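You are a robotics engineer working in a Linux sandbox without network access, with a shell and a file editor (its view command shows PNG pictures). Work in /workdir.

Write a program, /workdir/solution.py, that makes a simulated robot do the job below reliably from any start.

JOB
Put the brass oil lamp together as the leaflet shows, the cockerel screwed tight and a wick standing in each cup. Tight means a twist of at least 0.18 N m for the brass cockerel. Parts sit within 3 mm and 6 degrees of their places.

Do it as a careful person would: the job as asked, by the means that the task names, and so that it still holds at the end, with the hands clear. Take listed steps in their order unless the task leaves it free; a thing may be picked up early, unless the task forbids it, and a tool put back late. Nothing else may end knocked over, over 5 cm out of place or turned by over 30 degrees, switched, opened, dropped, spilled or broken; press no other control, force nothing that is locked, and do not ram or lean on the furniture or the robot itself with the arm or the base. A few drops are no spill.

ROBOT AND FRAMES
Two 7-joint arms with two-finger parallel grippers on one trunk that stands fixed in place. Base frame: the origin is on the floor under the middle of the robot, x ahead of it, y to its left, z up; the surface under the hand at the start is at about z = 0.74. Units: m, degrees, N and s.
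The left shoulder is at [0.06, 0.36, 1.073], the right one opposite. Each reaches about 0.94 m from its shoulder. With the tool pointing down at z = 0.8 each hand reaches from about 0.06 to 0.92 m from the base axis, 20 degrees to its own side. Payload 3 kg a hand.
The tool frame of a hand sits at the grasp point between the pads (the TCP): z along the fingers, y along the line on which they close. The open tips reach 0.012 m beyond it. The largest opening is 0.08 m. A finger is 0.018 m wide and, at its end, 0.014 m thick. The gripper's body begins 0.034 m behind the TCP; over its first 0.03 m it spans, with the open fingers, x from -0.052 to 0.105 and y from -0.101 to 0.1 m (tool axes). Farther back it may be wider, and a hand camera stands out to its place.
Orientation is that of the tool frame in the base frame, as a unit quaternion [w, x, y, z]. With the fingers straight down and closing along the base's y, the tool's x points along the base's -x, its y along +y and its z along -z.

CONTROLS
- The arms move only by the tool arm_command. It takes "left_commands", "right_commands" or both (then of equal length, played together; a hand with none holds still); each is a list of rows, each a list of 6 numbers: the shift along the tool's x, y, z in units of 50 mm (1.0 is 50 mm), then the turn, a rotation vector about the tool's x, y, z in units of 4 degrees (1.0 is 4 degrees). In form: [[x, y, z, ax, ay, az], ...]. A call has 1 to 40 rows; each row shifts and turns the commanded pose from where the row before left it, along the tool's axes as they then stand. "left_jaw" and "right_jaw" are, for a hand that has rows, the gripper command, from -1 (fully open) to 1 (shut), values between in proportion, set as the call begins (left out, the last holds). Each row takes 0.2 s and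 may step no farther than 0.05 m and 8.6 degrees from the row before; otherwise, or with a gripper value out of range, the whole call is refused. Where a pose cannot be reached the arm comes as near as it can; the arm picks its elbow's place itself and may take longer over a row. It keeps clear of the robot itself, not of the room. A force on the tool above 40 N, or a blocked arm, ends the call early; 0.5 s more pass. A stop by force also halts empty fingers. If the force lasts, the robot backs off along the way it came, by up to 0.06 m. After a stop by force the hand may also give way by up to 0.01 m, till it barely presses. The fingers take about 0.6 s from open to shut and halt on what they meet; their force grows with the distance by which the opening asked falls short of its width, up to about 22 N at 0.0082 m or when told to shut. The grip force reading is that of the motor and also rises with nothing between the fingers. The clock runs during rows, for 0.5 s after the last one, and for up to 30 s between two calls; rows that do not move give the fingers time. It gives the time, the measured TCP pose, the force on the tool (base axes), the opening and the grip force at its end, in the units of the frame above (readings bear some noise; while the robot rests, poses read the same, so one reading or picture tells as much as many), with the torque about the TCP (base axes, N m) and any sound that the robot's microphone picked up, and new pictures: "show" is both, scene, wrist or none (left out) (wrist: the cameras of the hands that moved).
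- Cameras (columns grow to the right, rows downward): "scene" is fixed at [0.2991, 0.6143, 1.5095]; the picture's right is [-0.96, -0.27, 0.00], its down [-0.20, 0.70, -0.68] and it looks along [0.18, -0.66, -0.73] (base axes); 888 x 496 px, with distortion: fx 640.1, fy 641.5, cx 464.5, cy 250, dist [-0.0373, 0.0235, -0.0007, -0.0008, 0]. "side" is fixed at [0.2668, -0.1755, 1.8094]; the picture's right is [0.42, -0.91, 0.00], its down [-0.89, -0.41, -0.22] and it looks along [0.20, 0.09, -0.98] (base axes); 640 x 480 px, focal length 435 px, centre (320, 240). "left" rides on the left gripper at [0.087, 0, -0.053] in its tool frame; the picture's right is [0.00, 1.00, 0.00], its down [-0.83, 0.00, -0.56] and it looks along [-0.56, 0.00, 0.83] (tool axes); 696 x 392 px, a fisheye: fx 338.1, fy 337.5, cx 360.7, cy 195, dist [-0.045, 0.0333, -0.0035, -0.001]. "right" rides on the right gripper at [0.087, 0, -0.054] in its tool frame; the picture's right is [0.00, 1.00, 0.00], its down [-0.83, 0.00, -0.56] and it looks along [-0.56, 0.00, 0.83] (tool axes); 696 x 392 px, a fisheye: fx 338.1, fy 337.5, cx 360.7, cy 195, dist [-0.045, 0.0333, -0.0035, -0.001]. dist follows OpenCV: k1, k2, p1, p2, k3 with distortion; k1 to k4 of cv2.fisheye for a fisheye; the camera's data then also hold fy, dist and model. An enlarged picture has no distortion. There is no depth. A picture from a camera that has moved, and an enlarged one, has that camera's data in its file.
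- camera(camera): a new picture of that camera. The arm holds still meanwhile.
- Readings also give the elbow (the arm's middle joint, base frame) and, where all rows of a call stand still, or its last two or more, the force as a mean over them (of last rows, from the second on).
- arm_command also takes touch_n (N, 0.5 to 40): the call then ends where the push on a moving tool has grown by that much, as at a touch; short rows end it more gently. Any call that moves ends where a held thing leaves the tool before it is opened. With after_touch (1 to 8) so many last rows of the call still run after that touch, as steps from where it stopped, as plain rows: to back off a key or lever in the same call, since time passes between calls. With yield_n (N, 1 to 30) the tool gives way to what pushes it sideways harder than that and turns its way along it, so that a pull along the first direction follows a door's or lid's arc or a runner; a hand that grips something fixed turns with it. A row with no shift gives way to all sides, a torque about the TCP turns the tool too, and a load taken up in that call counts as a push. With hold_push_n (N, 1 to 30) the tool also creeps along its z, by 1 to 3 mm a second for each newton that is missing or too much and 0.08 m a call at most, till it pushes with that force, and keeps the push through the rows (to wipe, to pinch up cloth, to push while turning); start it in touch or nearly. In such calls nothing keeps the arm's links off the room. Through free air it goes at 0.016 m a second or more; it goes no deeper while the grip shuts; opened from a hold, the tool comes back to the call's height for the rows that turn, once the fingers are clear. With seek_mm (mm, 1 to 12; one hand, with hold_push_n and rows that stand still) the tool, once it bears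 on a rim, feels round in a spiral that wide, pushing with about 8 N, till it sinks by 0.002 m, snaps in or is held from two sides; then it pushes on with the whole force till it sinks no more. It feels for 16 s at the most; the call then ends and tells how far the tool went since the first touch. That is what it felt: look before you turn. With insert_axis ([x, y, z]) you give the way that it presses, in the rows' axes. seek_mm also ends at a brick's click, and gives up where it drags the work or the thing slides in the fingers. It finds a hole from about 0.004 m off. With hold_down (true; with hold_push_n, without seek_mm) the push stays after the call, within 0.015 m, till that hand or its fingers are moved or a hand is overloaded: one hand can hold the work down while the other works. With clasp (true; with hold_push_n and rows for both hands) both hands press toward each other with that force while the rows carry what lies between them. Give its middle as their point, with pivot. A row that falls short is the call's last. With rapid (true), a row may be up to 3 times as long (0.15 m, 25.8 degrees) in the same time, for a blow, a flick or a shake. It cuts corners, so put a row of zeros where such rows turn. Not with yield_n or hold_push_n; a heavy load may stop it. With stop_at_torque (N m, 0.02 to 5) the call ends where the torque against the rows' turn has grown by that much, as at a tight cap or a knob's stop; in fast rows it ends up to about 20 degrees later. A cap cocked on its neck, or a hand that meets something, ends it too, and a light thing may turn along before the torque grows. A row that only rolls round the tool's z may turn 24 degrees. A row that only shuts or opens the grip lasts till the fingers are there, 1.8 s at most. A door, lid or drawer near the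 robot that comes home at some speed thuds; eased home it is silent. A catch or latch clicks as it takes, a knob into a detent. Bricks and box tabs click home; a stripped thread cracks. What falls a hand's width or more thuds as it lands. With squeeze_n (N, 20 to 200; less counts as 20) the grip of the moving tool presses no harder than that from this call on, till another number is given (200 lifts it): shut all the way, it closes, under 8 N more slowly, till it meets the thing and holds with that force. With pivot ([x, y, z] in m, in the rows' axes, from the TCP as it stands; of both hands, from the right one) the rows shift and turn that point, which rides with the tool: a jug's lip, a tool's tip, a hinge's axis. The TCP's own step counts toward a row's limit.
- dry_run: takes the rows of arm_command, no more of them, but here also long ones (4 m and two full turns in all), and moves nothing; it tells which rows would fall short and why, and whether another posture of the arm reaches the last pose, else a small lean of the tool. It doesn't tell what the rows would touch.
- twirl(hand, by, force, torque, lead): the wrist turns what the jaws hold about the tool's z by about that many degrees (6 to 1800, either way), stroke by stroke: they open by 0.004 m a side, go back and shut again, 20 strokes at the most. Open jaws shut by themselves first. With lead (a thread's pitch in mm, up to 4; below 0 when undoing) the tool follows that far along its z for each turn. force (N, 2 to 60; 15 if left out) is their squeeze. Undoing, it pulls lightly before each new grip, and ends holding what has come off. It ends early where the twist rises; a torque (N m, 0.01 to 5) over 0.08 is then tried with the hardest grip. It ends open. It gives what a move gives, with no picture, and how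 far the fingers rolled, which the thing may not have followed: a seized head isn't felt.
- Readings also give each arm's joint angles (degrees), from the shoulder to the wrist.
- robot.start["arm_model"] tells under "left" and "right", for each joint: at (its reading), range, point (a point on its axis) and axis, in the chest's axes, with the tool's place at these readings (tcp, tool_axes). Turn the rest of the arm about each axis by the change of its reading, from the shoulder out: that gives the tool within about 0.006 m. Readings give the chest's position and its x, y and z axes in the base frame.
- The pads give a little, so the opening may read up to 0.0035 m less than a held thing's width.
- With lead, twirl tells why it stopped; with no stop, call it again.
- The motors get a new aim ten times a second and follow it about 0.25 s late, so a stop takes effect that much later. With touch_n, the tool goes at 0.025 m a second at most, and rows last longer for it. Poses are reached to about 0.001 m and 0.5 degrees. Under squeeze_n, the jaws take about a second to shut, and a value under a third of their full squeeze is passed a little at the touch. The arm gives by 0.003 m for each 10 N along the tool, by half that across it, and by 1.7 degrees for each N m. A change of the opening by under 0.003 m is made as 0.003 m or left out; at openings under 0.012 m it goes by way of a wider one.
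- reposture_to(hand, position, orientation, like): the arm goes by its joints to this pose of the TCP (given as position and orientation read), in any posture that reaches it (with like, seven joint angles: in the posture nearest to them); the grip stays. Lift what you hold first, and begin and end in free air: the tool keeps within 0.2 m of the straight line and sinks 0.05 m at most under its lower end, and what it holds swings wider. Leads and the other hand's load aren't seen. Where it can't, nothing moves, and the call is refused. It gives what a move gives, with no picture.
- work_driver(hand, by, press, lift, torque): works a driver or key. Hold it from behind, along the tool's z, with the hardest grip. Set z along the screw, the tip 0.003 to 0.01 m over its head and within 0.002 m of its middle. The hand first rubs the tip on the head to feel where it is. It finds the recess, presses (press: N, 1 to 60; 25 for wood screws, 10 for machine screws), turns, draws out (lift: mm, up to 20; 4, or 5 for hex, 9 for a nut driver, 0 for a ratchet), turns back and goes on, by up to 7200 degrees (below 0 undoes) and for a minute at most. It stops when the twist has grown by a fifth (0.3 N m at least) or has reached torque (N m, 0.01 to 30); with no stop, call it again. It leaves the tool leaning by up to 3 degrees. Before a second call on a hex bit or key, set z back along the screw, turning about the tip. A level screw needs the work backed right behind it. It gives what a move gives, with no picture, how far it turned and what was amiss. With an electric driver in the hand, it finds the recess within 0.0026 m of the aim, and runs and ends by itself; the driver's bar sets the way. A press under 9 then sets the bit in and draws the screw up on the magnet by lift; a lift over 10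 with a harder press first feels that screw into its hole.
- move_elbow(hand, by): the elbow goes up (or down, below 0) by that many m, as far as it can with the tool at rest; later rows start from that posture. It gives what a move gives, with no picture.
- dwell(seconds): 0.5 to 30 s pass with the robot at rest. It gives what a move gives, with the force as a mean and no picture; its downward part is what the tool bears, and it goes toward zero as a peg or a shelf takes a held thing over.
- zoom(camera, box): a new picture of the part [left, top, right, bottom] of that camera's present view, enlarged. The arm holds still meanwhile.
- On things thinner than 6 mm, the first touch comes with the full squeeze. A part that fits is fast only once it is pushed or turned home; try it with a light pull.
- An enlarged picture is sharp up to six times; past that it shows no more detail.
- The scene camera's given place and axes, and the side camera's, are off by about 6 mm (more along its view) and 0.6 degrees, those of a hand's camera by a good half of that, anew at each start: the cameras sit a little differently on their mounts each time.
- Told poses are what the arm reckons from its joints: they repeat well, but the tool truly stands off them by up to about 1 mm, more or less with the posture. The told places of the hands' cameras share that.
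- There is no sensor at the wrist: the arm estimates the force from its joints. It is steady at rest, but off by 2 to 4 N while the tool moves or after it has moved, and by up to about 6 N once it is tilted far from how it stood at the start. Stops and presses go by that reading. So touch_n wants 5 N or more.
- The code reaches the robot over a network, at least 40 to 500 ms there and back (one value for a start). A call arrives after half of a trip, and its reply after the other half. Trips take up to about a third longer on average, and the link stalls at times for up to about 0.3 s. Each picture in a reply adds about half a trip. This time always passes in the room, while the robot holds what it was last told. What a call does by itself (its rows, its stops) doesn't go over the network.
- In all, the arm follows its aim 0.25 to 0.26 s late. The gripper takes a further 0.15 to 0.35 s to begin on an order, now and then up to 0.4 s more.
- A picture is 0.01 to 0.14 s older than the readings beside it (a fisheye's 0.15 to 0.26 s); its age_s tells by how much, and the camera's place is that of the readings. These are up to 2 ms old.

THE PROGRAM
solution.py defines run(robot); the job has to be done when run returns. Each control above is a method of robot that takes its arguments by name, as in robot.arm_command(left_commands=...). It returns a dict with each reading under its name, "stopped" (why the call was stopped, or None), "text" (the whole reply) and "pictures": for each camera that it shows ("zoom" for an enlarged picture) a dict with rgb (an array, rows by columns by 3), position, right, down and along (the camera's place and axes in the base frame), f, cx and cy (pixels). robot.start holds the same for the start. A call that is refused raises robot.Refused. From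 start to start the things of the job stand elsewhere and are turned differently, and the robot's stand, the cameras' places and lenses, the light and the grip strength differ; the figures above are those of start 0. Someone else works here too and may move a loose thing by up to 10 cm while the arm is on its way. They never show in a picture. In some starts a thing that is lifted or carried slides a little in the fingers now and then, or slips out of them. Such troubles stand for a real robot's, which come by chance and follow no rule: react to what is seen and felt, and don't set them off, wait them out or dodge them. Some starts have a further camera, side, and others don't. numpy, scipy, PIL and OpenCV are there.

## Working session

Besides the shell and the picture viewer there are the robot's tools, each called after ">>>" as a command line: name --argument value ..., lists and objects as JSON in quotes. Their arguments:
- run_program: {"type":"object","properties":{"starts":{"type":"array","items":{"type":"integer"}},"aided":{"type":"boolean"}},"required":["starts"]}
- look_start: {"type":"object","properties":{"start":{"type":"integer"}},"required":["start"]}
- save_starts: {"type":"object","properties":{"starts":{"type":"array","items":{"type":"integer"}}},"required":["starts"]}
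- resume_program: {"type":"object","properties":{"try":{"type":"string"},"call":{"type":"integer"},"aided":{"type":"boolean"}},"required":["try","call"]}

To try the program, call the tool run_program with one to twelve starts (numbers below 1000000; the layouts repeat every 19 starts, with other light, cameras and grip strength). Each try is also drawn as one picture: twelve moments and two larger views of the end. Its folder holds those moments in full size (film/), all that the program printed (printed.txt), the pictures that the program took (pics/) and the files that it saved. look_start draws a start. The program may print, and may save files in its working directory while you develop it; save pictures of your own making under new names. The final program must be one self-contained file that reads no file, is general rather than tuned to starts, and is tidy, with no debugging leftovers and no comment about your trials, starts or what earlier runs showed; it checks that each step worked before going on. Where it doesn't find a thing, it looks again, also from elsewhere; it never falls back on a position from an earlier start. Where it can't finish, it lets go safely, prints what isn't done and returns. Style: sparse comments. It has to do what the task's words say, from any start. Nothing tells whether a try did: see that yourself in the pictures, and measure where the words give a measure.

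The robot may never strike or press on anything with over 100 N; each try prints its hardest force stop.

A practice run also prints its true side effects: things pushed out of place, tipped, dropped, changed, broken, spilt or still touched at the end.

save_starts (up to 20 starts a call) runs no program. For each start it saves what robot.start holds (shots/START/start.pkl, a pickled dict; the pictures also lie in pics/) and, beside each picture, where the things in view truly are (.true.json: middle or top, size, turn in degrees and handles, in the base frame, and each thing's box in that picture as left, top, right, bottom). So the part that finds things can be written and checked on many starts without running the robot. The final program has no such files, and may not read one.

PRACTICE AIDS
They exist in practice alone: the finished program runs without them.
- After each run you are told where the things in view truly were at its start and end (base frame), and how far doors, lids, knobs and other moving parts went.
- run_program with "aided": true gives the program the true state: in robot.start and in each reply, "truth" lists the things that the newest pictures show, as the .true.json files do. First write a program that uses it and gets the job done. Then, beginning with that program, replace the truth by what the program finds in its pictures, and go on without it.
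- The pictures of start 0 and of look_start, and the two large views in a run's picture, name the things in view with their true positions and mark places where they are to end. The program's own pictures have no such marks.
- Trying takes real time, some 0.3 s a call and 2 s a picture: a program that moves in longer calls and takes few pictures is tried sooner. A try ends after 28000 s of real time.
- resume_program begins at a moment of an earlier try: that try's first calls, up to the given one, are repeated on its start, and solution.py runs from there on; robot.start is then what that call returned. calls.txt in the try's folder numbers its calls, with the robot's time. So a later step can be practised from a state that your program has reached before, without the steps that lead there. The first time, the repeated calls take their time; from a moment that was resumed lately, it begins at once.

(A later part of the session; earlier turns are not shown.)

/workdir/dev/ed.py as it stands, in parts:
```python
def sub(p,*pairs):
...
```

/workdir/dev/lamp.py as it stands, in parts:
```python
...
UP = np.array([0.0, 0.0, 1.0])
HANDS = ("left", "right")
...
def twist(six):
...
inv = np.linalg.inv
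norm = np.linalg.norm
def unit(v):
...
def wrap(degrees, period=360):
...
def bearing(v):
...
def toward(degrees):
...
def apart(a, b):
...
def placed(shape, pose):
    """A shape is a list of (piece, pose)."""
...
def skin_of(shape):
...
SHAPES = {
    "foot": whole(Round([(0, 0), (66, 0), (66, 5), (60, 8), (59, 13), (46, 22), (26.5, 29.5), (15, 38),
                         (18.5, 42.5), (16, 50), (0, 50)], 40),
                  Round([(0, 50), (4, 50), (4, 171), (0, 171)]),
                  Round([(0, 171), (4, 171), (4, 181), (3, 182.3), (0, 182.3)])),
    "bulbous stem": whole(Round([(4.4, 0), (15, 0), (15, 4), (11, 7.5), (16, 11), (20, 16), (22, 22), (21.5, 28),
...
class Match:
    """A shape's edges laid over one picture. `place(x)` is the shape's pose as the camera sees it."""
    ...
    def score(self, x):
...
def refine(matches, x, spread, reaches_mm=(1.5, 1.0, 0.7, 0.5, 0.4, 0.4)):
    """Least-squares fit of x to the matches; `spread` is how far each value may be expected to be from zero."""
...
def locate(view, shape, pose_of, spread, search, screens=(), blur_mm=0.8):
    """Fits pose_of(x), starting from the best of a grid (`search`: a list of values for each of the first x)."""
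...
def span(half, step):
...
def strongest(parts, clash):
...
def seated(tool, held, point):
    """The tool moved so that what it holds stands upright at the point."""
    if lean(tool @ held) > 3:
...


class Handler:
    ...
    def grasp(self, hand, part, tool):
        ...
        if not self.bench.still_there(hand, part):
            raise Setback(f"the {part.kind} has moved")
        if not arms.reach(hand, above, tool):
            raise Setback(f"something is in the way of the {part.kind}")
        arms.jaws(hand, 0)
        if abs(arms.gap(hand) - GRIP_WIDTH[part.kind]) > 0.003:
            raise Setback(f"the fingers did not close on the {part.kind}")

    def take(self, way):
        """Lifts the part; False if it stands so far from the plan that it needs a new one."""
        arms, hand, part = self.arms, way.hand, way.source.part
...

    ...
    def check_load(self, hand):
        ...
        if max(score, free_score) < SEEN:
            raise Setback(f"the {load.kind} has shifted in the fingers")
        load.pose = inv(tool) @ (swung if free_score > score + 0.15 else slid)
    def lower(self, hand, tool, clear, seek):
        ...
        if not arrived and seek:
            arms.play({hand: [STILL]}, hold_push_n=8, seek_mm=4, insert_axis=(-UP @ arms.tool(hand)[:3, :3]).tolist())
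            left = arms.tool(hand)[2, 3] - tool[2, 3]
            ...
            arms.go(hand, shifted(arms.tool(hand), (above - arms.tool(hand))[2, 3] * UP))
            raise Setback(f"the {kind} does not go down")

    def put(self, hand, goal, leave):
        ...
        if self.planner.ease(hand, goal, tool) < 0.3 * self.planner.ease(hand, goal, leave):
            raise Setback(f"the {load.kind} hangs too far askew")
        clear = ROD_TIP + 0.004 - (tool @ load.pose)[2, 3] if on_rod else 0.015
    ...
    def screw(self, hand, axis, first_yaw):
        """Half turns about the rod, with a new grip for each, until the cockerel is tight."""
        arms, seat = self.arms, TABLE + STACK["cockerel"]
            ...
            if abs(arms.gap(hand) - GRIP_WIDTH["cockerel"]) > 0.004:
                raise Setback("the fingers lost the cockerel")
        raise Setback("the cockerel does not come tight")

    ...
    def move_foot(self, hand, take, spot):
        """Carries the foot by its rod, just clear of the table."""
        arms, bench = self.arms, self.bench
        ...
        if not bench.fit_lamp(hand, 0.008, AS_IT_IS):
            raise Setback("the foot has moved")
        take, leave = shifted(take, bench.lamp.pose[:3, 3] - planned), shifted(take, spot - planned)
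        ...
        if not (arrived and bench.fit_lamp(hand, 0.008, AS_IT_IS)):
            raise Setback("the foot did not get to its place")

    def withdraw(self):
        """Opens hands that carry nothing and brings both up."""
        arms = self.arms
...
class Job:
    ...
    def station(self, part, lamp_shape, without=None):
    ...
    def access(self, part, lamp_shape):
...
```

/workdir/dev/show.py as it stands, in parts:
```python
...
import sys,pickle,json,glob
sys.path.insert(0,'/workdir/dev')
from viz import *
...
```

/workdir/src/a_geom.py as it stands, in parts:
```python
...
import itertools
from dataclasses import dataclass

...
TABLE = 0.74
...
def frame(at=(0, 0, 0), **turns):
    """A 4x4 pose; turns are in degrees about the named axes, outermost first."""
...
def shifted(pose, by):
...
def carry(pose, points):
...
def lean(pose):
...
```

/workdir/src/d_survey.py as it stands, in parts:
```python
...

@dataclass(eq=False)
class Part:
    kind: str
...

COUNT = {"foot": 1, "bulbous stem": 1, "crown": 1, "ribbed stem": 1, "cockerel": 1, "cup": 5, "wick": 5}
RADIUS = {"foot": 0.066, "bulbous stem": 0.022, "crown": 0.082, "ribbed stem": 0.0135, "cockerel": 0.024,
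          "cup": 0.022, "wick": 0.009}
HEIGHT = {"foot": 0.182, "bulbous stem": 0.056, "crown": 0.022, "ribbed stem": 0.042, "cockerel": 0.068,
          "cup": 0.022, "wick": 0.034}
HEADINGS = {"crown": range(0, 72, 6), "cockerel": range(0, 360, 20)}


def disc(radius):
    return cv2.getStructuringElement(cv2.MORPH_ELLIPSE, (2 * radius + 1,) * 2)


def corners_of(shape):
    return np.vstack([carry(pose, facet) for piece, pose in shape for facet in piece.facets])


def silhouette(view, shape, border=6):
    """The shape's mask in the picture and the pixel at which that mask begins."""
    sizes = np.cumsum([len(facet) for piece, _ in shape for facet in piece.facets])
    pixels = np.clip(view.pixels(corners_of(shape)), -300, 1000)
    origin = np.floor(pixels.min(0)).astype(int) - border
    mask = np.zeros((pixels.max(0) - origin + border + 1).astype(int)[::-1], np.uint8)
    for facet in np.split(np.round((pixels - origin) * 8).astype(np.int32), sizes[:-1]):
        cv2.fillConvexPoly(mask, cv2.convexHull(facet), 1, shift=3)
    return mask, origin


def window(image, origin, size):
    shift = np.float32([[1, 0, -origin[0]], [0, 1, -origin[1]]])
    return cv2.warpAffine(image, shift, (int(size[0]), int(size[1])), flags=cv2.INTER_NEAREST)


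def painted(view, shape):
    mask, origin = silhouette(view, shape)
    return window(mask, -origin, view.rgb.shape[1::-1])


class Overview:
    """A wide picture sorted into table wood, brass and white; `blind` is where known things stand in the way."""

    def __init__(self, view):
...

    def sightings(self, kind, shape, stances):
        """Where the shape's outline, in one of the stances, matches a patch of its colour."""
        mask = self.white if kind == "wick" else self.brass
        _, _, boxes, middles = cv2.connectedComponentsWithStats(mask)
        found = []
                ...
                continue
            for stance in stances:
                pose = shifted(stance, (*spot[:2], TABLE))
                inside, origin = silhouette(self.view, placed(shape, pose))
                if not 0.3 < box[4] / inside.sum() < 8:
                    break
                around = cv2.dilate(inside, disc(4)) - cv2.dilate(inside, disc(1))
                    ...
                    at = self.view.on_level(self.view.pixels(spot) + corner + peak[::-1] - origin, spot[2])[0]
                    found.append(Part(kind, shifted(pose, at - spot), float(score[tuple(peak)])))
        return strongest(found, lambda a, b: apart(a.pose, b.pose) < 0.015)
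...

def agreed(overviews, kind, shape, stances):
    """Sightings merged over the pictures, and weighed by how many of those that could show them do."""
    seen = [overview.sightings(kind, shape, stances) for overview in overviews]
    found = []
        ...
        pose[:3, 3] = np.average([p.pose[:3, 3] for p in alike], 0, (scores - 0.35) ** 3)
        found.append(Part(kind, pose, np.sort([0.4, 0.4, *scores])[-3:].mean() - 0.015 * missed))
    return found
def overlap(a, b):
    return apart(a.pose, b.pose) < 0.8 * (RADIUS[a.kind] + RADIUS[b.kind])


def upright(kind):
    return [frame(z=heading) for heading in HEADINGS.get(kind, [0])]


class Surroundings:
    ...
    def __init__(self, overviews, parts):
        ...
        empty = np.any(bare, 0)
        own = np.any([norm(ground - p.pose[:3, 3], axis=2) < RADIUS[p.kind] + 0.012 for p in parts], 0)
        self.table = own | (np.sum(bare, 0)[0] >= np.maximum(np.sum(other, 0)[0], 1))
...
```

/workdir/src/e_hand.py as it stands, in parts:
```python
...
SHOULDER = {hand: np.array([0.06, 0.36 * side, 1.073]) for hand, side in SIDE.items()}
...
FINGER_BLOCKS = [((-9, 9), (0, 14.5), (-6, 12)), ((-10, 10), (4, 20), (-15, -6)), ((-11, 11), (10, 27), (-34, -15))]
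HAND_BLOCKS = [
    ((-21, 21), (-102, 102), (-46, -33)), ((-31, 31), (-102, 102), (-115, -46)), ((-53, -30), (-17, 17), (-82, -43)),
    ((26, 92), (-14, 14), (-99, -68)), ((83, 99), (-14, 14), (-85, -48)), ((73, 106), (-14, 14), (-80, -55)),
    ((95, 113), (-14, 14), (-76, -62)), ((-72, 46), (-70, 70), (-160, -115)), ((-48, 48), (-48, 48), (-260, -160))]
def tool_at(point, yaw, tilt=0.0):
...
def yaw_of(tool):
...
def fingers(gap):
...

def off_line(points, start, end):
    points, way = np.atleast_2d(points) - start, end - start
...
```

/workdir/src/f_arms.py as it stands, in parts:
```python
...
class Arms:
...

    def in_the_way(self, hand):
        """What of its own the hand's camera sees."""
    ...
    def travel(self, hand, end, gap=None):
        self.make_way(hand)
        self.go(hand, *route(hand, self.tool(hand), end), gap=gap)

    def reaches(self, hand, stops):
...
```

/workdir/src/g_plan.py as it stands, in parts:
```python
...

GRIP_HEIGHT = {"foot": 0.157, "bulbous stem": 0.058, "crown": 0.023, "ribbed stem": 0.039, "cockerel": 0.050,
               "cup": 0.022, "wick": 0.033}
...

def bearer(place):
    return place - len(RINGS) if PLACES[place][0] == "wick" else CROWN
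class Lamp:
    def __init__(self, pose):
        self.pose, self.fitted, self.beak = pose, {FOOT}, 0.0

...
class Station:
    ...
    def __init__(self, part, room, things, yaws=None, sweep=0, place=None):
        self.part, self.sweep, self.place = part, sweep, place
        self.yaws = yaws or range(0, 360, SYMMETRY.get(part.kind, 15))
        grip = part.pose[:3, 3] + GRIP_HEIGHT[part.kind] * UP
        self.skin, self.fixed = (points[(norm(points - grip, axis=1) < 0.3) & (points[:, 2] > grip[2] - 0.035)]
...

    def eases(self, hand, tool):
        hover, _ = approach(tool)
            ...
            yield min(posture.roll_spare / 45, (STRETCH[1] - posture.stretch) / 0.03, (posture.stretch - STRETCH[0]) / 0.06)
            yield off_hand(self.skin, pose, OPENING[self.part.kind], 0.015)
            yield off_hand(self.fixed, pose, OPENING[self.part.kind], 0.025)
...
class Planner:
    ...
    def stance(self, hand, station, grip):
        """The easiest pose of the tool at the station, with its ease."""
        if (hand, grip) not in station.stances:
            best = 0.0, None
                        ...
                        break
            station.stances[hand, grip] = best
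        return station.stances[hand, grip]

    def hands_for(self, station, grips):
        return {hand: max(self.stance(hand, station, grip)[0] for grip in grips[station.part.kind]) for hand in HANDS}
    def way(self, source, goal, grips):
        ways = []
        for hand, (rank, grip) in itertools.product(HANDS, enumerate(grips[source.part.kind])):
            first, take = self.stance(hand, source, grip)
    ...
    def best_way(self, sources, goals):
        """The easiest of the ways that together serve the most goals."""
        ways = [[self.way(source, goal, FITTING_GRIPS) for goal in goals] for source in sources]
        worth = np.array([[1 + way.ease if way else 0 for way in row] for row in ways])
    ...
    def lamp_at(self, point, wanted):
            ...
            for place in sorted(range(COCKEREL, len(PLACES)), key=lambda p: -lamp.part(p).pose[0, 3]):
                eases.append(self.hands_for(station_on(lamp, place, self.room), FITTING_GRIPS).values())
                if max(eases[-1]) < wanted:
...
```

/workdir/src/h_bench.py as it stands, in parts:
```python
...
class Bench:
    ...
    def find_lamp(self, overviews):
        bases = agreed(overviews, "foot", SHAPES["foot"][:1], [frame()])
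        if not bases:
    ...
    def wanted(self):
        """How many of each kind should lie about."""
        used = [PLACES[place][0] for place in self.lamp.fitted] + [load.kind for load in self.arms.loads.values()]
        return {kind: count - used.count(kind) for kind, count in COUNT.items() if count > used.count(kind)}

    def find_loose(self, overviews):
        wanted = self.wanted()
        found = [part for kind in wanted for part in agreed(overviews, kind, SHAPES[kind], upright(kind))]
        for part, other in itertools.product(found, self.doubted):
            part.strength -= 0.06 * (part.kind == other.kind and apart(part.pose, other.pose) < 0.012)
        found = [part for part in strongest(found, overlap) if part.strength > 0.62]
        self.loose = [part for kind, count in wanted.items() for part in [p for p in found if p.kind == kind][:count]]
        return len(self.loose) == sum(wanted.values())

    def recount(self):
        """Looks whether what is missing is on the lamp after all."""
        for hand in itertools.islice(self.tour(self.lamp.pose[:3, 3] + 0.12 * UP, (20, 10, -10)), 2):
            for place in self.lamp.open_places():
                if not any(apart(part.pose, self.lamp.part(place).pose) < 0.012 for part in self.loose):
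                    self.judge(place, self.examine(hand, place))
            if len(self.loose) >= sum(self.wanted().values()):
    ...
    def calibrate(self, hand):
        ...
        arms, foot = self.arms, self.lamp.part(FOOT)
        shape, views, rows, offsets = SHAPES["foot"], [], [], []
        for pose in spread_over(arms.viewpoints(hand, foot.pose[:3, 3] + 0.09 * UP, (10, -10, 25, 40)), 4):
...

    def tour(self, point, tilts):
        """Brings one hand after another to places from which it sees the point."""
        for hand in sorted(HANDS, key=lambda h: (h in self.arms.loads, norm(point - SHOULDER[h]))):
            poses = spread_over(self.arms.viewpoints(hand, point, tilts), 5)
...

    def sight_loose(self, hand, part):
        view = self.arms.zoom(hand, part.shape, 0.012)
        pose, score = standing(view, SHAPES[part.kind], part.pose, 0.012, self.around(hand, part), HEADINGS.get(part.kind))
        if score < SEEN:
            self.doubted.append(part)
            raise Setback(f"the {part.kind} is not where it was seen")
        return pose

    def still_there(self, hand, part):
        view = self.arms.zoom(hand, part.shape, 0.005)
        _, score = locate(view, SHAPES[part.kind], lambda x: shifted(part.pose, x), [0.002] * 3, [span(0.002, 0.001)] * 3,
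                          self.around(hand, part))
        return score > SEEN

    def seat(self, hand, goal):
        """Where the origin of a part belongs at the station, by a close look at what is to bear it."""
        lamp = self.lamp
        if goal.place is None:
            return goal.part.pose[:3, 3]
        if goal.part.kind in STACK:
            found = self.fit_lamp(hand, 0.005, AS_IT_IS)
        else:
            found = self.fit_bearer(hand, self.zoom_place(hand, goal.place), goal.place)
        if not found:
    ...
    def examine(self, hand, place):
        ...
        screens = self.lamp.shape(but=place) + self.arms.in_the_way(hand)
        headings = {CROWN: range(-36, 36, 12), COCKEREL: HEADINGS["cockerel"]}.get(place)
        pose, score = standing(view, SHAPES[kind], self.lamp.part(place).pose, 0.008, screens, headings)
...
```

```bash
cd /workdir
cp -r src dev/src_011; cat dev/ed.py; cat dev/data.py | head -30
python3 - <<'E'
import sys; sys.path.insert(0,'/workdir/dev')
from ed import sub
sub('src/d_survey.py',
(('@dataclass(eq=False)\nclass Part:','def disc(radius):'),
'''COUNT = {"foot": 1, "bulbous stem": 1, "crown": 1, "ribbed stem": 1, "cockerel": 1, "cup": 5, "wick": 5}
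RADIUS = {"foot": 0.066, "bulbous stem": 0.022, "crown": 0.082, "ribbed stem": 0.0135, "cockerel": 0.024,
          "cup": 0.022, "wick": 0.009}
HEIGHT = {"foot": 0.182, "bulbous stem": 0.056, "crown": 0.022, "ribbed stem": 0.042, "cockerel": 0.068,
          "cup": 0.022, "wick": 0.034}
SYMMETRY = {"crown": 72, "cockerel": 180}
UPRIGHT = frame()


def corners_of(shape):
    return np.vstack([carry(pose, facet) for piece, pose in shape for facet in piece.facets])


def settled(kind, turned):
    """The part, turned like that, standing on the plane z = 0 with its middle over the origin."""
    lowest = corners_of(placed(SHAPES[kind], turned))[:, 2].min()
    return shifted(turned, (*(-turned[:2, 2] * HEIGHT[kind] / 2), -lowest))


# The ways in which a part can lie after a fall, its top tipped toward x.
FALLEN = {kind: [settled(kind, frame(y=tip, z=spin)) for tip, spin in ways] for kind, ways in {
    "bulbous stem": [(105, 0), (72, 0), (180, 0)], "crown": [(180, 0)], "ribbed stem": [(90, 0)],
    "cockerel": [(102, 90), (102, -90)], "cup": [(180, 0), (44, 0)], "wick": [(90, 0), (108, 0)]}.items()}


@dataclass(eq=False)
class Part:
    kind: str
    pose: np.ndarray
    rest: np.ndarray = field(default_factory=frame)
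    strength: float = 0.0

    @property
    def shape(self):
        return placed(SHAPES[self.kind], self.pose @ self.rest)

    @property
    def fallen(self):
        return lean(self.rest) > 1

    @property
    def lying(self):
        return 1 < lean(self.rest) < 179

    @property
    def radius(self):
        return max(RADIUS[self.kind], HEIGHT[self.kind] / 2 * self.lying)

    @property
    def headings(self):
        """The turns that it takes to tell the part's own."""
        if self.lying or self.kind == "cockerel":
            return range(0, 360, 20)
        return range(0, 72, 6) if self.kind == "crown" else None


'''),
('''def corners_of(shape):
    return np.vstack([carry(pose, facet) for piece, pose in shape for facet in piece.facets])


def silhouette''','def silhouette'),
('''    def sightings(self, kind, shape, stances):
        """Where the shape's outline, in one of the stances, matches a patch of its colour."""
        mask = self.white if kind == "wick" else self.brass
''','''    def sightings(self, model):
        """Where the outline of a part that rests like the model matches a patch of its colour."""
        mask = self.white if model.kind == "wick" else self.brass
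        shape = model.shape[:1] if model.kind == "foot" else model.shape
'''),
('''            for stance in stances:
                pose = shifted(stance, (*spot[:2], TABLE))
''','''            for heading in model.headings or [0]:
                pose = frame((*spot[:2], TABLE), z=heading)
'''),
('''                if not 0.3 < box[4] / inside.sum() < 8:
''','''                if not 0.3 < box[4] / inside.sum() < (30 if model.fallen else 8):
'''),
('found.append(Part(kind, shifted(pose, at - spot), float(score[tuple(peak)])))','found.append(Part(model.kind, shifted(pose, at - spot), model.rest, float(score[tuple(peak)])))'),
('def agreed(overviews, kind, shape, stances):','def agreed(overviews, kind, rest=UPRIGHT):'),
('overview.sightings(kind, shape, stances) for','overview.sightings(Part(kind, frame(), rest)) for'),
('found.append(Part(kind, pose, np.sort','found.append(Part(kind, pose, rest, np.sort'),
('''(RADIUS[a.kind] + RADIUS[b.kind])


def upright(kind):
    return [frame(z=heading) for heading in HEADINGS.get(kind, [0])]
''','''(RADIUS[a.kind] + RADIUS[b.kind])
'''),
('< RADIUS[p.kind] + 0.012 for p in parts]','< p.radius + 0.012 for p in parts]'),
)
sub('src/a_geom.py',('import dataclass','import dataclass, field'))
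E
grep -n "def disc" -B3 -A3 src/d_survey.py
```

```text
def sub(p,*pairs):
    p='/workdir/'+p; s=open(p).read()
    for a,b in pairs:
        if isinstance(a,tuple):
            i=s.index(a[0]); j=s.index(a[1],i) if a[1] else len(s); s=s[:i]+b+s[j:]
        else:
            assert a in s,(p,a); s=s.replace(a,b)
    open(p,'w').write(s)
import pickle,cv2,numpy as np
def load(s,run='008'):
    D=pickle.load(open(f'/workdir/runs/{run}_start{s}/data.pkl','rb'))
    for d in D: d['rgb']=cv2.imdecode(d['png'],1)
    return D
S=[0,2,4,7,9,13,14,15]
56-        return range(0, 72, 6) if self.kind == "crown" else None
57-
58-
59:def disc(radius):
60-    return cv2.getStructuringElement(cv2.MORPH_ELLIPSE, (2 * radius + 1,) * 2)
61-
62-
```

```bash
cd /workdir; python3 - <<'E'
import sys; sys.path.insert(0,'/workdir/dev')
from ed import sub
sub('src/e_hand.py',
('''def off_line(points''','''def lowest(tool):
    """The height of the hand's lowest corner while its fingers close level."""
    corners = [corner for block in HAND_BLOCKS + FINGER_BLOCKS for corner in itertools.product(*block)]
    return carry(tool, np.array(corners) / 1000)[:, 2].min()


def off_line(points'''))
sub('src/f_arms.py',
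('''        self.go(hand, *route(hand, self.tool(hand), end), gap=gap)
''','''        self.go(hand, *route(hand, self.tool(hand), end)[:-1], gap=gap)
        sideways = toward(Posture(hand, self.tool(hand)).outward + 90)
        if abs((self.now[f"{hand}_elbow"] - SHOULDER[hand]) @ sideways) > 0.06:
            self.now = self.robot.move_elbow(hand=hand, by=0.3)
        self.go(hand, end)
'''))
sub('src/g_plan.py',
(('GRIP_HEIGHT = {','def bearer(place)'),
'''# Where along its axis a part is taken, and how wide it is there.
HOLD = {"foot": (0.157, 0.008), "bulbous stem": (0.0545, 0.0265), "crown": (0.020, 0.0265),
        "ribbed stem": (0.033, 0.0265), "cockerel": (0.050, 0.008), "cup": (0.019, 0.0428), "wick": (0.032, 0.005)}
FALLEN_HOLD = {"bulbous stem": (0.024, 0.043), "ribbed stem": (0.029, 0.0265), "cockerel": (0.007, 0.0295),
               "cup": (0.0185, 0.0428), "wick": (0.024, 0.005)}
LEAST_EASE, FAIR_EASE = 0.1, 0.45
RIGHTS_ITSELF = 25


def grips_on(kind, tilts):
    """Poses of the tool in the frame of a part that stands."""
    return [tool_at(HOLD[kind][0] * UP, yaw, tilt) for tilt in tilts for yaw in ((0, 24, 48) if kind == "crown" else [0])]


# Cups and wicks go in with the hand leaning off the cockerel.
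FITTING_GRIPS = {kind: grips_on(kind, [0]) for kind in STACK} | {
    "foot": grips_on("foot", (0, 15, -15)), "cup": grips_on("cup", (-18, -24, -29)),
    "wick": grips_on("wick", (-24, -18, -30))}


def width_of(part):
    return (FALLEN_HOLD if part.fallen else HOLD).get(part.kind, HOLD[part.kind])[1]


def opening_for(part):
    return width_of(part) + (0.022 if part.fallen or part.kind in ("foot", "cockerel") else 0.016)


def any_grips(part):
    """All grips on a loose part. On a fallen one, those that lean farthest toward its top come first."""
    if not part.fallen:
        more = {"crown": [], "wick": [-18, 18, -28, 32, 44, 54]}.get(part.kind, [-18, 18, -28, 32, 44])
        return grips_on(part.kind, [0, *more])
    tools = []
    for tilt, yaw in ((48, 0), (38, 0), (-28, 180), (0, 0), (0, 180), (24, 180), (44, 180)) * (part.kind in FALLEN_HOLD):
        tool = drawn_back(tool_at(carry(part.rest, FALLEN_HOLD[part.kind][0] * UP), yaw, tilt), 0.004)
        tools.append(shifted(tool, max(0.002 - lowest(tool), 0) * UP))
    skin = skin_of(placed(SHAPES[part.kind], part.rest))
    return [inv(part.rest) @ tool for tool in tools if off_hand(skin, tool, opening_for(part), 0.002) >= 1]


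def most_upright(kind, grip):
    """How a part in this grip rests when it is set as near upright as the table leaves room for the hand."""
    axis = unit(np.cross(UP, grip[:3, 2]))
    rests = (settled(kind, twist([0, 0, 0, *axis * np.radians(tip)])) for tip in range(0, 181, 3))
    return next((rest for rest in rests if lowest(rest @ grip) > 0.0025), UPRIGHT)


'''),
(('        self.yaws = yaws or','    def eases('),
'''        self.yaws = yaws or range(0, 360, 360 if part.lying else SYMMETRY.get(part.kind, 15))
        at, things = part.pose[:3, 3], skin_of(things)
        self.skin, self.fixed = (points[(norm(points - at, axis=1) < 0.33) & (points[:, 2] > at[2] - 0.03)]
                                 for points in (thinned(things, 0.003), room.points))
        tall = np.vstack([things, room.points])
        self.tall = thinned(tall[(norm(tall - at, axis=1) < 0.5) & (tall[:, 2] > at[2] + 0.04)], 0.02)
        self.stances = {}

    def tool(self, grip, yaw):
        return self.part.pose @ frame(z=yaw) @ self.part.rest @ grip

'''),
('OPENING[self.part.kind]','opening_for(self.part)'),
('GRIP_HEIGHT[part.kind]','HOLD[part.kind][0]'),
('''        if (hand, grip) not in station.stances:''','''        key = hand, grip.tobytes()
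        if key not in station.stances:'''),
('station.stances[hand, grip]','station.stances[key]'),
(('    def hands_for(','        ways = []'),
'''    def access(self, station, grips):
        """For each hand, the ease of its best grip."""
        return [max((self.stance(hand, station, grip)[0] for grip in grips), default=0) for hand in HANDS]

    def way(self, source, goal, grips):
'''),
('enumerate(grips[source.part.kind])','enumerate(grips)'),
('self.way(source, goal, FITTING_GRIPS) for goal','self.way(source, goal, FITTING_GRIPS[goal.part.kind]) for goal'),
('self.hands_for(station_on(lamp, place, self.room), FITTING_GRIPS).values())','self.access(station_on(lamp, place, self.room), FITTING_GRIPS[PLACES[place][0]]))'),
)
sub('src/h_bench.py',
('agreed(overviews, "foot", SHAPES["foot"][:1], [frame()])','agreed(overviews, "foot")'),
('''[PLACES[place][0] for place in self.lamp.fitted] + [load.kind for load in self.arms.loads.values()]''','''[PLACES[place][0] for place in self.lamp.fitted]'''),
(('    def find_loose(','    def recount('),
'''    def find_loose(self, overviews):
        """Looks for standing parts, then for fallen ones of the kinds that are missing; True if all are found."""
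        wanted, found = self.wanted(), []
        rests = {kind: [UPRIGHT] for kind in wanted}
        for _ in range(2):
            fresh = [part for kind in rests for rest in rests[kind] for part in agreed(overviews, kind, rest)]
            for part, other in itertools.product(fresh, self.doubted):
                part.strength -= 0.06 * (part.kind == other.kind and apart(part.pose, other.pose) < 0.012)
            found += [part for part in fresh if part.strength > 0.62]
            best = {kind: [part for part in strongest(found, overlap) if part.kind == kind] for kind in wanted}
            self.loose = [part for kind, count in wanted.items() for part in best[kind][:count]]
            rests = {kind: FALLEN[kind] for kind, count in wanted.items() if len(best[kind]) < count}
        return not rests

'''),
(('        shape, views, rows, offsets =','    def tour('),
'''        shape, views, offsets = SHAPES["foot"], [], []
        for pose in spread_over(arms.viewpoints(hand, foot.pose[:3, 3] + 0.09 * UP, (10, -10, 25, 40)), 4):
            arms.travel(hand, pose)
            view = arms.zoom(hand, foot.shape, 0.02)
            seen, score = locate(view, shape, lambda x: shifted(foot.pose, x), (0.02, 0.02, 0.01),
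                                 [span(0.018, 0.002)] * 2 + [span(0.006, 0.003)], blur_mm=1.5)
            if score > CLEARLY_SEEN:
                views.append(view)
                offsets.append((seen - foot.pose)[:3, 3])
        if len(views) < 3:
            raise Setback("the foot is not where it was seen")
        rows = np.vstack([np.c_[np.eye(3)[:, :2], -view.told[:3, :3]] for view in views])
        first = np.linalg.solve(rows.T @ rows + np.diag([0, 0, 0.01, 0.01, 0.01]), rows.T @ np.concatenate(offsets))
        misses = np.concatenate(offsets) - rows @ first

        def placing(told, index):
            """x holds the foot's shift, the mount, and how far the arm stood off its told pose at each view."""
            return lambda x: inv(told @ twist(x[2:8])) @ shifted(foot.pose, (*x[:2], 0) + x[8 + 3 * index:][:3])

        x, _ = refine([Match(view, shape, placing(view.told, index)) for index, view in enumerate(views)],
                      [*first, 0, 0, 0, *misses], [0.02] * 2 + [0.005] * 3 + [0.008] * 3 + [0.0006] * len(misses),
                      (1.5, 1, 1, 0.7, 0.5, 0.4, 0.4, 0.4, 0.4))
        if np.abs(x[8:]).max() > 0.003:
            raise Setback("the foot has moved")
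        self.lamp.pose[:2, 3] += x[:2]
        arms.mount[hand][:] = x[2:8]
        self.calibrated.add(hand)

'''),
('key=lambda h: (h in self.arms.loads, norm(point - SHOULDER[h]))','key=lambda h: norm(point - SHOULDER[h])'),
(('    def sight_loose(','    def seat('),
'''    def sight_loose(self, hand, part):
        """The part as a close look shows it; where it does not plainly stand, it may lie in any way."""
        view, screens = self.arms.zoom(hand, part.shape, 0.014), self.around(hand, part)
        best = None
        for rest in [part.rest] + [rest for rest in (UPRIGHT, *FALLEN[part.kind]) if not np.allclose(rest, part.rest)]:
            model = Part(part.kind, frame(), rest)
            model.pose, model.strength = standing(view, model.shape, part.pose, 0.012, screens, model.headings)
            if best is None or model.strength > max(best.strength + 0.1, 0.55):
                best = model
            if best.strength > 0.65 and not best.fallen:
                break
        if best.strength < SEEN:
            self.doubted.append(part)
            raise Setback(f"the {part.kind} is not where it was seen")
        return best

    def still_there(self, hand, part):
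        view = self.arms.zoom(hand, part.shape, 0.005)
        _, score = locate(view, placed(SHAPES[part.kind], part.rest), lambda x: shifted(part.pose, x), [0.002] * 3,
                          [span(0.002, 0.001)] * 3, self.around(hand, part))
        return score > SEEN

'''),
('''        if goal.place is None:
            return goal.part.pose[:3, 3]
''',''),
('HEADINGS["cockerel"]','range(0, 360, 20)'),
)
E
cat > src/i_handling.py <<'E'
# ---------------------------------------------------------------- taking and setting down

PITCH, THREAD_START = 0.00125, TABLE + STACK["cockerel"] + 0.0076
STOP_TORQUE, TIGHT_TORQUE, PRIED = 0.32, 0.5, 0.0015


def seated(tool, held, point):
    """The tool moved so that what it holds stands upright at the point."""
    if lean(tool @ held) > 3:
        tool = twist([0, 0, 0, *unit(np.cross((tool @ held)[:3, 2], UP)) * np.radians(lean(tool @ held))]) @ tool
    return shifted(tool, point - (tool @ held)[:3, 3])


class Handler:
    def __init__(self, arms, bench):
        self.arms, self.bench, self.planner = arms, bench, bench.planner

    def grasp(self, hand, part, tool):
        arms, above = self.arms, approach(tool)[1]
        arms.go(hand, above)
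        if not self.bench.still_there(hand, part):
            raise Setback(f"the {part.kind} has moved")
        if not arms.reach(hand, above, tool):
            raise Setback(f"something is in the way of the {part.kind}")
        arms.jaws(hand, 0)
        if abs(arms.gap(hand) - width_of(part)) > 0.003:
            raise Setback(f"the fingers did not close on the {part.kind}")

    def release(self, hand):
        arms = self.arms
        arms.jaws(hand, arms.gap(hand) + 0.018)
        arms.loads.pop(hand, None)
        arms.go(hand, *approach(arms.tool(hand))[::-1])

    def take(self, way):
        """Lifts the part; False if it stands so far from the plan that it needs a new one."""
        arms, hand, part = self.arms, way.hand, way.source.part
        arms.travel(hand, approach(way.take)[0], opening_for(part))
        seen = self.bench.sight_loose(hand, part)
        turn = wrap(bearing((inv(part.pose) @ seen.pose)[:, 0]), 360 if part.lying else SYMMETRY.get(part.kind, 360))
        tool = frame(seen.pose[:3, 3], z=turn) @ shifted(way.take, -part.pose[:3, 3])
        as_planned = seen.rest is part.rest and abs(turn) < 25
        part.pose, part.rest = seen.pose, seen.rest
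        ease, planned_ease = (self.planner.ease(hand, way.source, pose) for pose in (tool, way.take))
        if not as_planned or ease < 0.5 * planned_ease:
            return False
        self.grasp(hand, part, tool)
        arms.loads[hand] = Part(part.kind, inv(arms.tool(hand)) @ part.pose @ part.rest)
        self.bench.loose.remove(part)
        arms.go(hand, *approach(tool)[::-1])
        self.check_grip(hand)
        return True

    def check_grip(self, hand):
        if self.arms.gap(hand) < 0.002:
            raise Setback(f"the {self.arms.loads[hand].kind} has slipped out")

    def sight_load(self, hand):
        """Sees how far the load has slid down between the pads, or else swung or twisted; False if it cannot tell."""
        self.check_grip(hand)
        arms, load = self.arms, self.arms.loads[hand]
        view = arms.zoom(hand, placed(load.shape, arms.tool(hand)), 0.01)
        tool, shape = arms.tool(hand), SHAPES[load.kind]
        screens = placed(fingers(arms.gap(hand)), tool)
        slid, score = locate(view, shape, lambda x: shifted(tool @ frame((0, x[1], 0)) @ load.pose, x[0] * UP),
                             (0.005, 0.001), [np.arange(-0.014, 0.003, 0.001), span(0.001, 0.001)], screens)
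        best = slid, score + 0.15
        swung = locate(view, shape, lambda x: tool @ frame((x[0], x[3], x[1]), y=x[2]) @ inv(tool) @ slid,
                       (0.005, 0.005, 8, 0.001), [span(0.007, 0.001)] * 2 + [span(18, 3)], screens)
        fits = [swung]
        if max(score, swung[1]) < 0.55:
            fits.append(locate(view, shape, lambda x: tool @ frame(x[:2:-1], z=x[0], y=x[1], x=x[2]) @ load.pose,
                               [8] * 3 + [0.005] * 3, [span(15, 3)] * 3 + [np.arange(0, 0.012, 0.003)], screens, 1.5))
        if max(score, *[fit[1] for fit in fits]) < SEEN:
            return False
        load.pose = inv(tool) @ max(best, *fits, key=lambda fit: fit[1])[0]
        return True

    def lower(self, hand, tool, clear, within, seek=False):
        """Straight down to the pose from that high over it; with `seek` it feels for the hole at a touch."""
        arms, above, kind = self.arms, shifted(tool, clear * UP), self.arms.loads[hand].kind
        arms.go(hand, above)
        arrived = arms.reach(hand, above, tool, within=within)
        if not arrived and seek:
            arms.play({hand: [STILL]}, hold_push_n=8, seek_mm=4, insert_axis=(-UP @ arms.tool(hand)[:3, :3]).tolist())
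            left = arms.tool(hand)[2, 3] - tool[2, 3]
            arrived = left < within or arms.reach(hand, shifted(arms.tool(hand), -left * UP), within=within)
        self.check_grip(hand)
        if not arrived:
            arms.go(hand, shifted(arms.tool(hand), (above - arms.tool(hand))[2, 3] * UP))
            raise Setback(f"the {kind} does not go down")

    def stand(self, hand, leave):
        """Lowers the load on the table and lets go."""
        arms, load = self.arms, self.arms.loads[hand]
        arms.travel(hand, approach(leave)[0])
        planned, known = lean(leave @ load.pose), self.sight_load(hand)
        if lean(leave @ load.pose) > max(planned + 6, 12):
            raise Setback(f"the {load.kind} has swung in the fingers")
        bottom = min(corners_of(placed(load.shape, leave))[:, 2].min(), lowest(leave) - 0.001)
        self.lower(hand, shifted(leave, (TABLE + 0.0005 - bottom) * UP), 0.02, 0.005 if known else 0.018)
        pose = arms.tool(hand) @ load.pose
        self.release(hand)
        self.bench.loose.append(Part(load.kind, frame((*pose[:2, 3], TABLE), z=bearing(pose[:, 0]))))

    def fit(self, hand, goal, leave):
        """Puts the load in its place on the lamp."""
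        arms, bench, load = self.arms, self.bench, self.arms.loads[hand]
        arms.travel(hand, approach(leave)[0])
        if not self.sight_load(hand):
            raise Setback(f"the {load.kind} has shifted in the fingers")
        point = bench.seat(hand, goal) + 0.0005 * UP
        if goal.place == COCKEREL:
            point[2] = THREAD_START
        tool = seated(leave, load.pose, point)
        if load.kind in STACK:
            tool[2, 3] = max(tool[2, 3], ROD_GRIP_FLOOR)
        if self.planner.ease(hand, goal, tool) < 0.3 * self.planner.ease(hand, goal, leave):
            raise Setback(f"the {load.kind} hangs too far askew")
        if load.kind in STACK:
            self.lower(hand, tool, ROD_TIP + 0.004 - (tool @ load.pose)[2, 3], 0.002, seek=True)
        else:
            self.lower(hand, tool, 0.015, 0.007 if load.kind == "cup" else 0.003)
        bench.lamp.fitted.add(goal.place)
        if goal.place == COCKEREL:
            self.screw(hand, (arms.tool(hand) @ arms.loads.pop(hand).pose)[:3, 3], Posture(hand, leave).yaw)
        else:
            self.release(hand)
            bench.confirm(hand, goal.place)

    def regrip_cockerel(self, hand, leave):
        """Goes on with a cockerel that is on the rod but not yet tight."""
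        arms, bench, first_yaw = self.arms, self.bench, Posture(hand, leave).yaw
        arms.travel(hand, approach(leave)[0], 0.07)
        bench.confirm(hand, COCKEREL)
        pose = bench.lamp.part(COCKEREL).pose
        yaw = first_yaw - (first_yaw - bearing(pose[:, 0])) % 180
        tool = tool_at((*pose[:2, 3], THREAD_START + HOLD["cockerel"][0]), yaw)
        arms.go(hand, *approach(tool))
        if not arms.reach(hand, tool):
            raise Setback("something is in the way of the cockerel")
        arms.jaws(hand, 0)
        self.screw(hand, pose[:3, 3], first_yaw)

    def screw(self, hand, axis, first_yaw):
        """Half turns about the rod, with a new grip for each, until the cockerel is tight."""
        arms, bench, seat, slack = self.arms, self.bench, TABLE + STACK["cockerel"], []
        for stroke in range(24):
            if abs(arms.gap(hand) - HOLD["cockerel"][1]) > 0.004:
                raise Setback("the fingers lost the cockerel")
            height = max(THREAD_START - (stroke + 1) * PITCH / 2, seat)
            options = {"hold_push_n": 5} if stroke < 2 else {}
            while not bench.lamp.tight and (left := Posture(hand, arms.tool(hand)).yaw - first_yaw + 180) > 8:
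                if self.turn(hand, axis, left, 8 if height > seat + PITCH / 4 else 4, stop_at_torque=STOP_TORQUE, **options):
                    slack.append(arms.torque(hand))
                else:
                    bench.lamp.tight = self.tighten(hand, axis, np.median(slack or [0.15]))
            if bench.lamp.tight:
                self.release(hand)
                bench.sight_lamp()
                return bench.confirm(hand, COCKEREL)
            regrip = tool_at((*axis[:2], height + HOLD["cockerel"][0]), yaw_of(arms.tool(hand)) + 180)
            arms.jaws(hand, 0.07)
            arms.play({hand: [[0, 0, 0, 0, 0, -5]] * 9})
            arms.go(hand, regrip)
            arms.jaws(hand, 0)
        raise Setback("the cockerel does not come tight")

    def turn(self, hand, axis, degrees, per_row, **options):
        start = shifted(self.arms.tool(hand), -axis)
        turns = np.linspace(0, degrees, int(np.ceil(degrees / per_row)) + 1)
        poses = [frame(axis - turn / 360 * PITCH * UP, z=-turn) @ start for turn in turns]
        return self.arms.play({hand: rows_through(poses)}, **options)

    def tighten(self, hand, axis, slack):
        """Turns on in small steps; True once the twist is well over the slack one, or pries the jaws apart."""
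        for _ in range(10):
            self.turn(hand, axis, 2.5, 1.25)
            if self.arms.torque(hand) - slack > TIGHT_TORQUE or self.arms.gap(hand) > HOLD["cockerel"][1] + PRIED:
                return True
        return False

    def move_foot(self, hand, take, spot):
        """Carries the foot by its rod, just clear of the table."""
        arms, bench = self.arms, self.bench
        planned = bench.lamp.pose[:3, 3].copy()
        arms.travel(hand, approach(take)[0], opening_for(bench.lamp.part(FOOT)))
        if not bench.fit_lamp(hand, 0.008, AS_IT_IS):
            raise Setback("the foot has moved")
        take, leave = shifted(take, bench.lamp.pose[:3, 3] - planned), shifted(take, spot - planned)
        self.grasp(hand, bench.lamp.part(FOOT), take)
        arms.go(hand, shifted(take, 0.006 * UP))
        arrived = arms.reach(hand, shifted(leave, 0.006 * UP))
        arms.reach(hand, shifted(arms.tool(hand), (take - arms.tool(hand))[2, 3] * UP))
        bench.lamp.pose[:2, 3] += (arms.tool(hand) - take)[:2, 3]
        self.release(hand)
        if not (arrived and bench.fit_lamp(hand, 0.008, AS_IT_IS)):
            raise Setback("the foot did not get to its place")

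    def withdraw(self):
        """Opens hands that carry nothing and brings both up."""
        arms = self.arms
        for hand in HANDS:
            if arms.gap(hand) < 0.002:
                arms.loads.pop(hand, None)
            if hand not in arms.loads and arms.gap(hand) < 0.065:
                arms.jaws(hand, arms.gap(hand) + 0.014)
            if arms.tool(hand)[2, 3] < LOOKOUT - 0.005:
                hover, above = approach(arms.tool(hand))
                arms.play({hand: arms.rows(hand, [above, hover, overhead(hand, hover)])})


E
python3 - <<'E'
import sys; sys.path.insert(0,'/workdir/dev')
from ed import sub
sub('src/f_arms.py',('''    def in_the_way(''','''    def torque(self, hand):
        return self.now[f"{hand}_moment"][2]

    def in_the_way('''))
sub('src/g_plan.py',('self.pose, self.fitted, self.beak = pose, {FOOT}, 0.0','self.pose, self.fitted, self.beak, self.tight = pose, {FOOT}, 0.0, False'))
E
```

```text
(no output)
```

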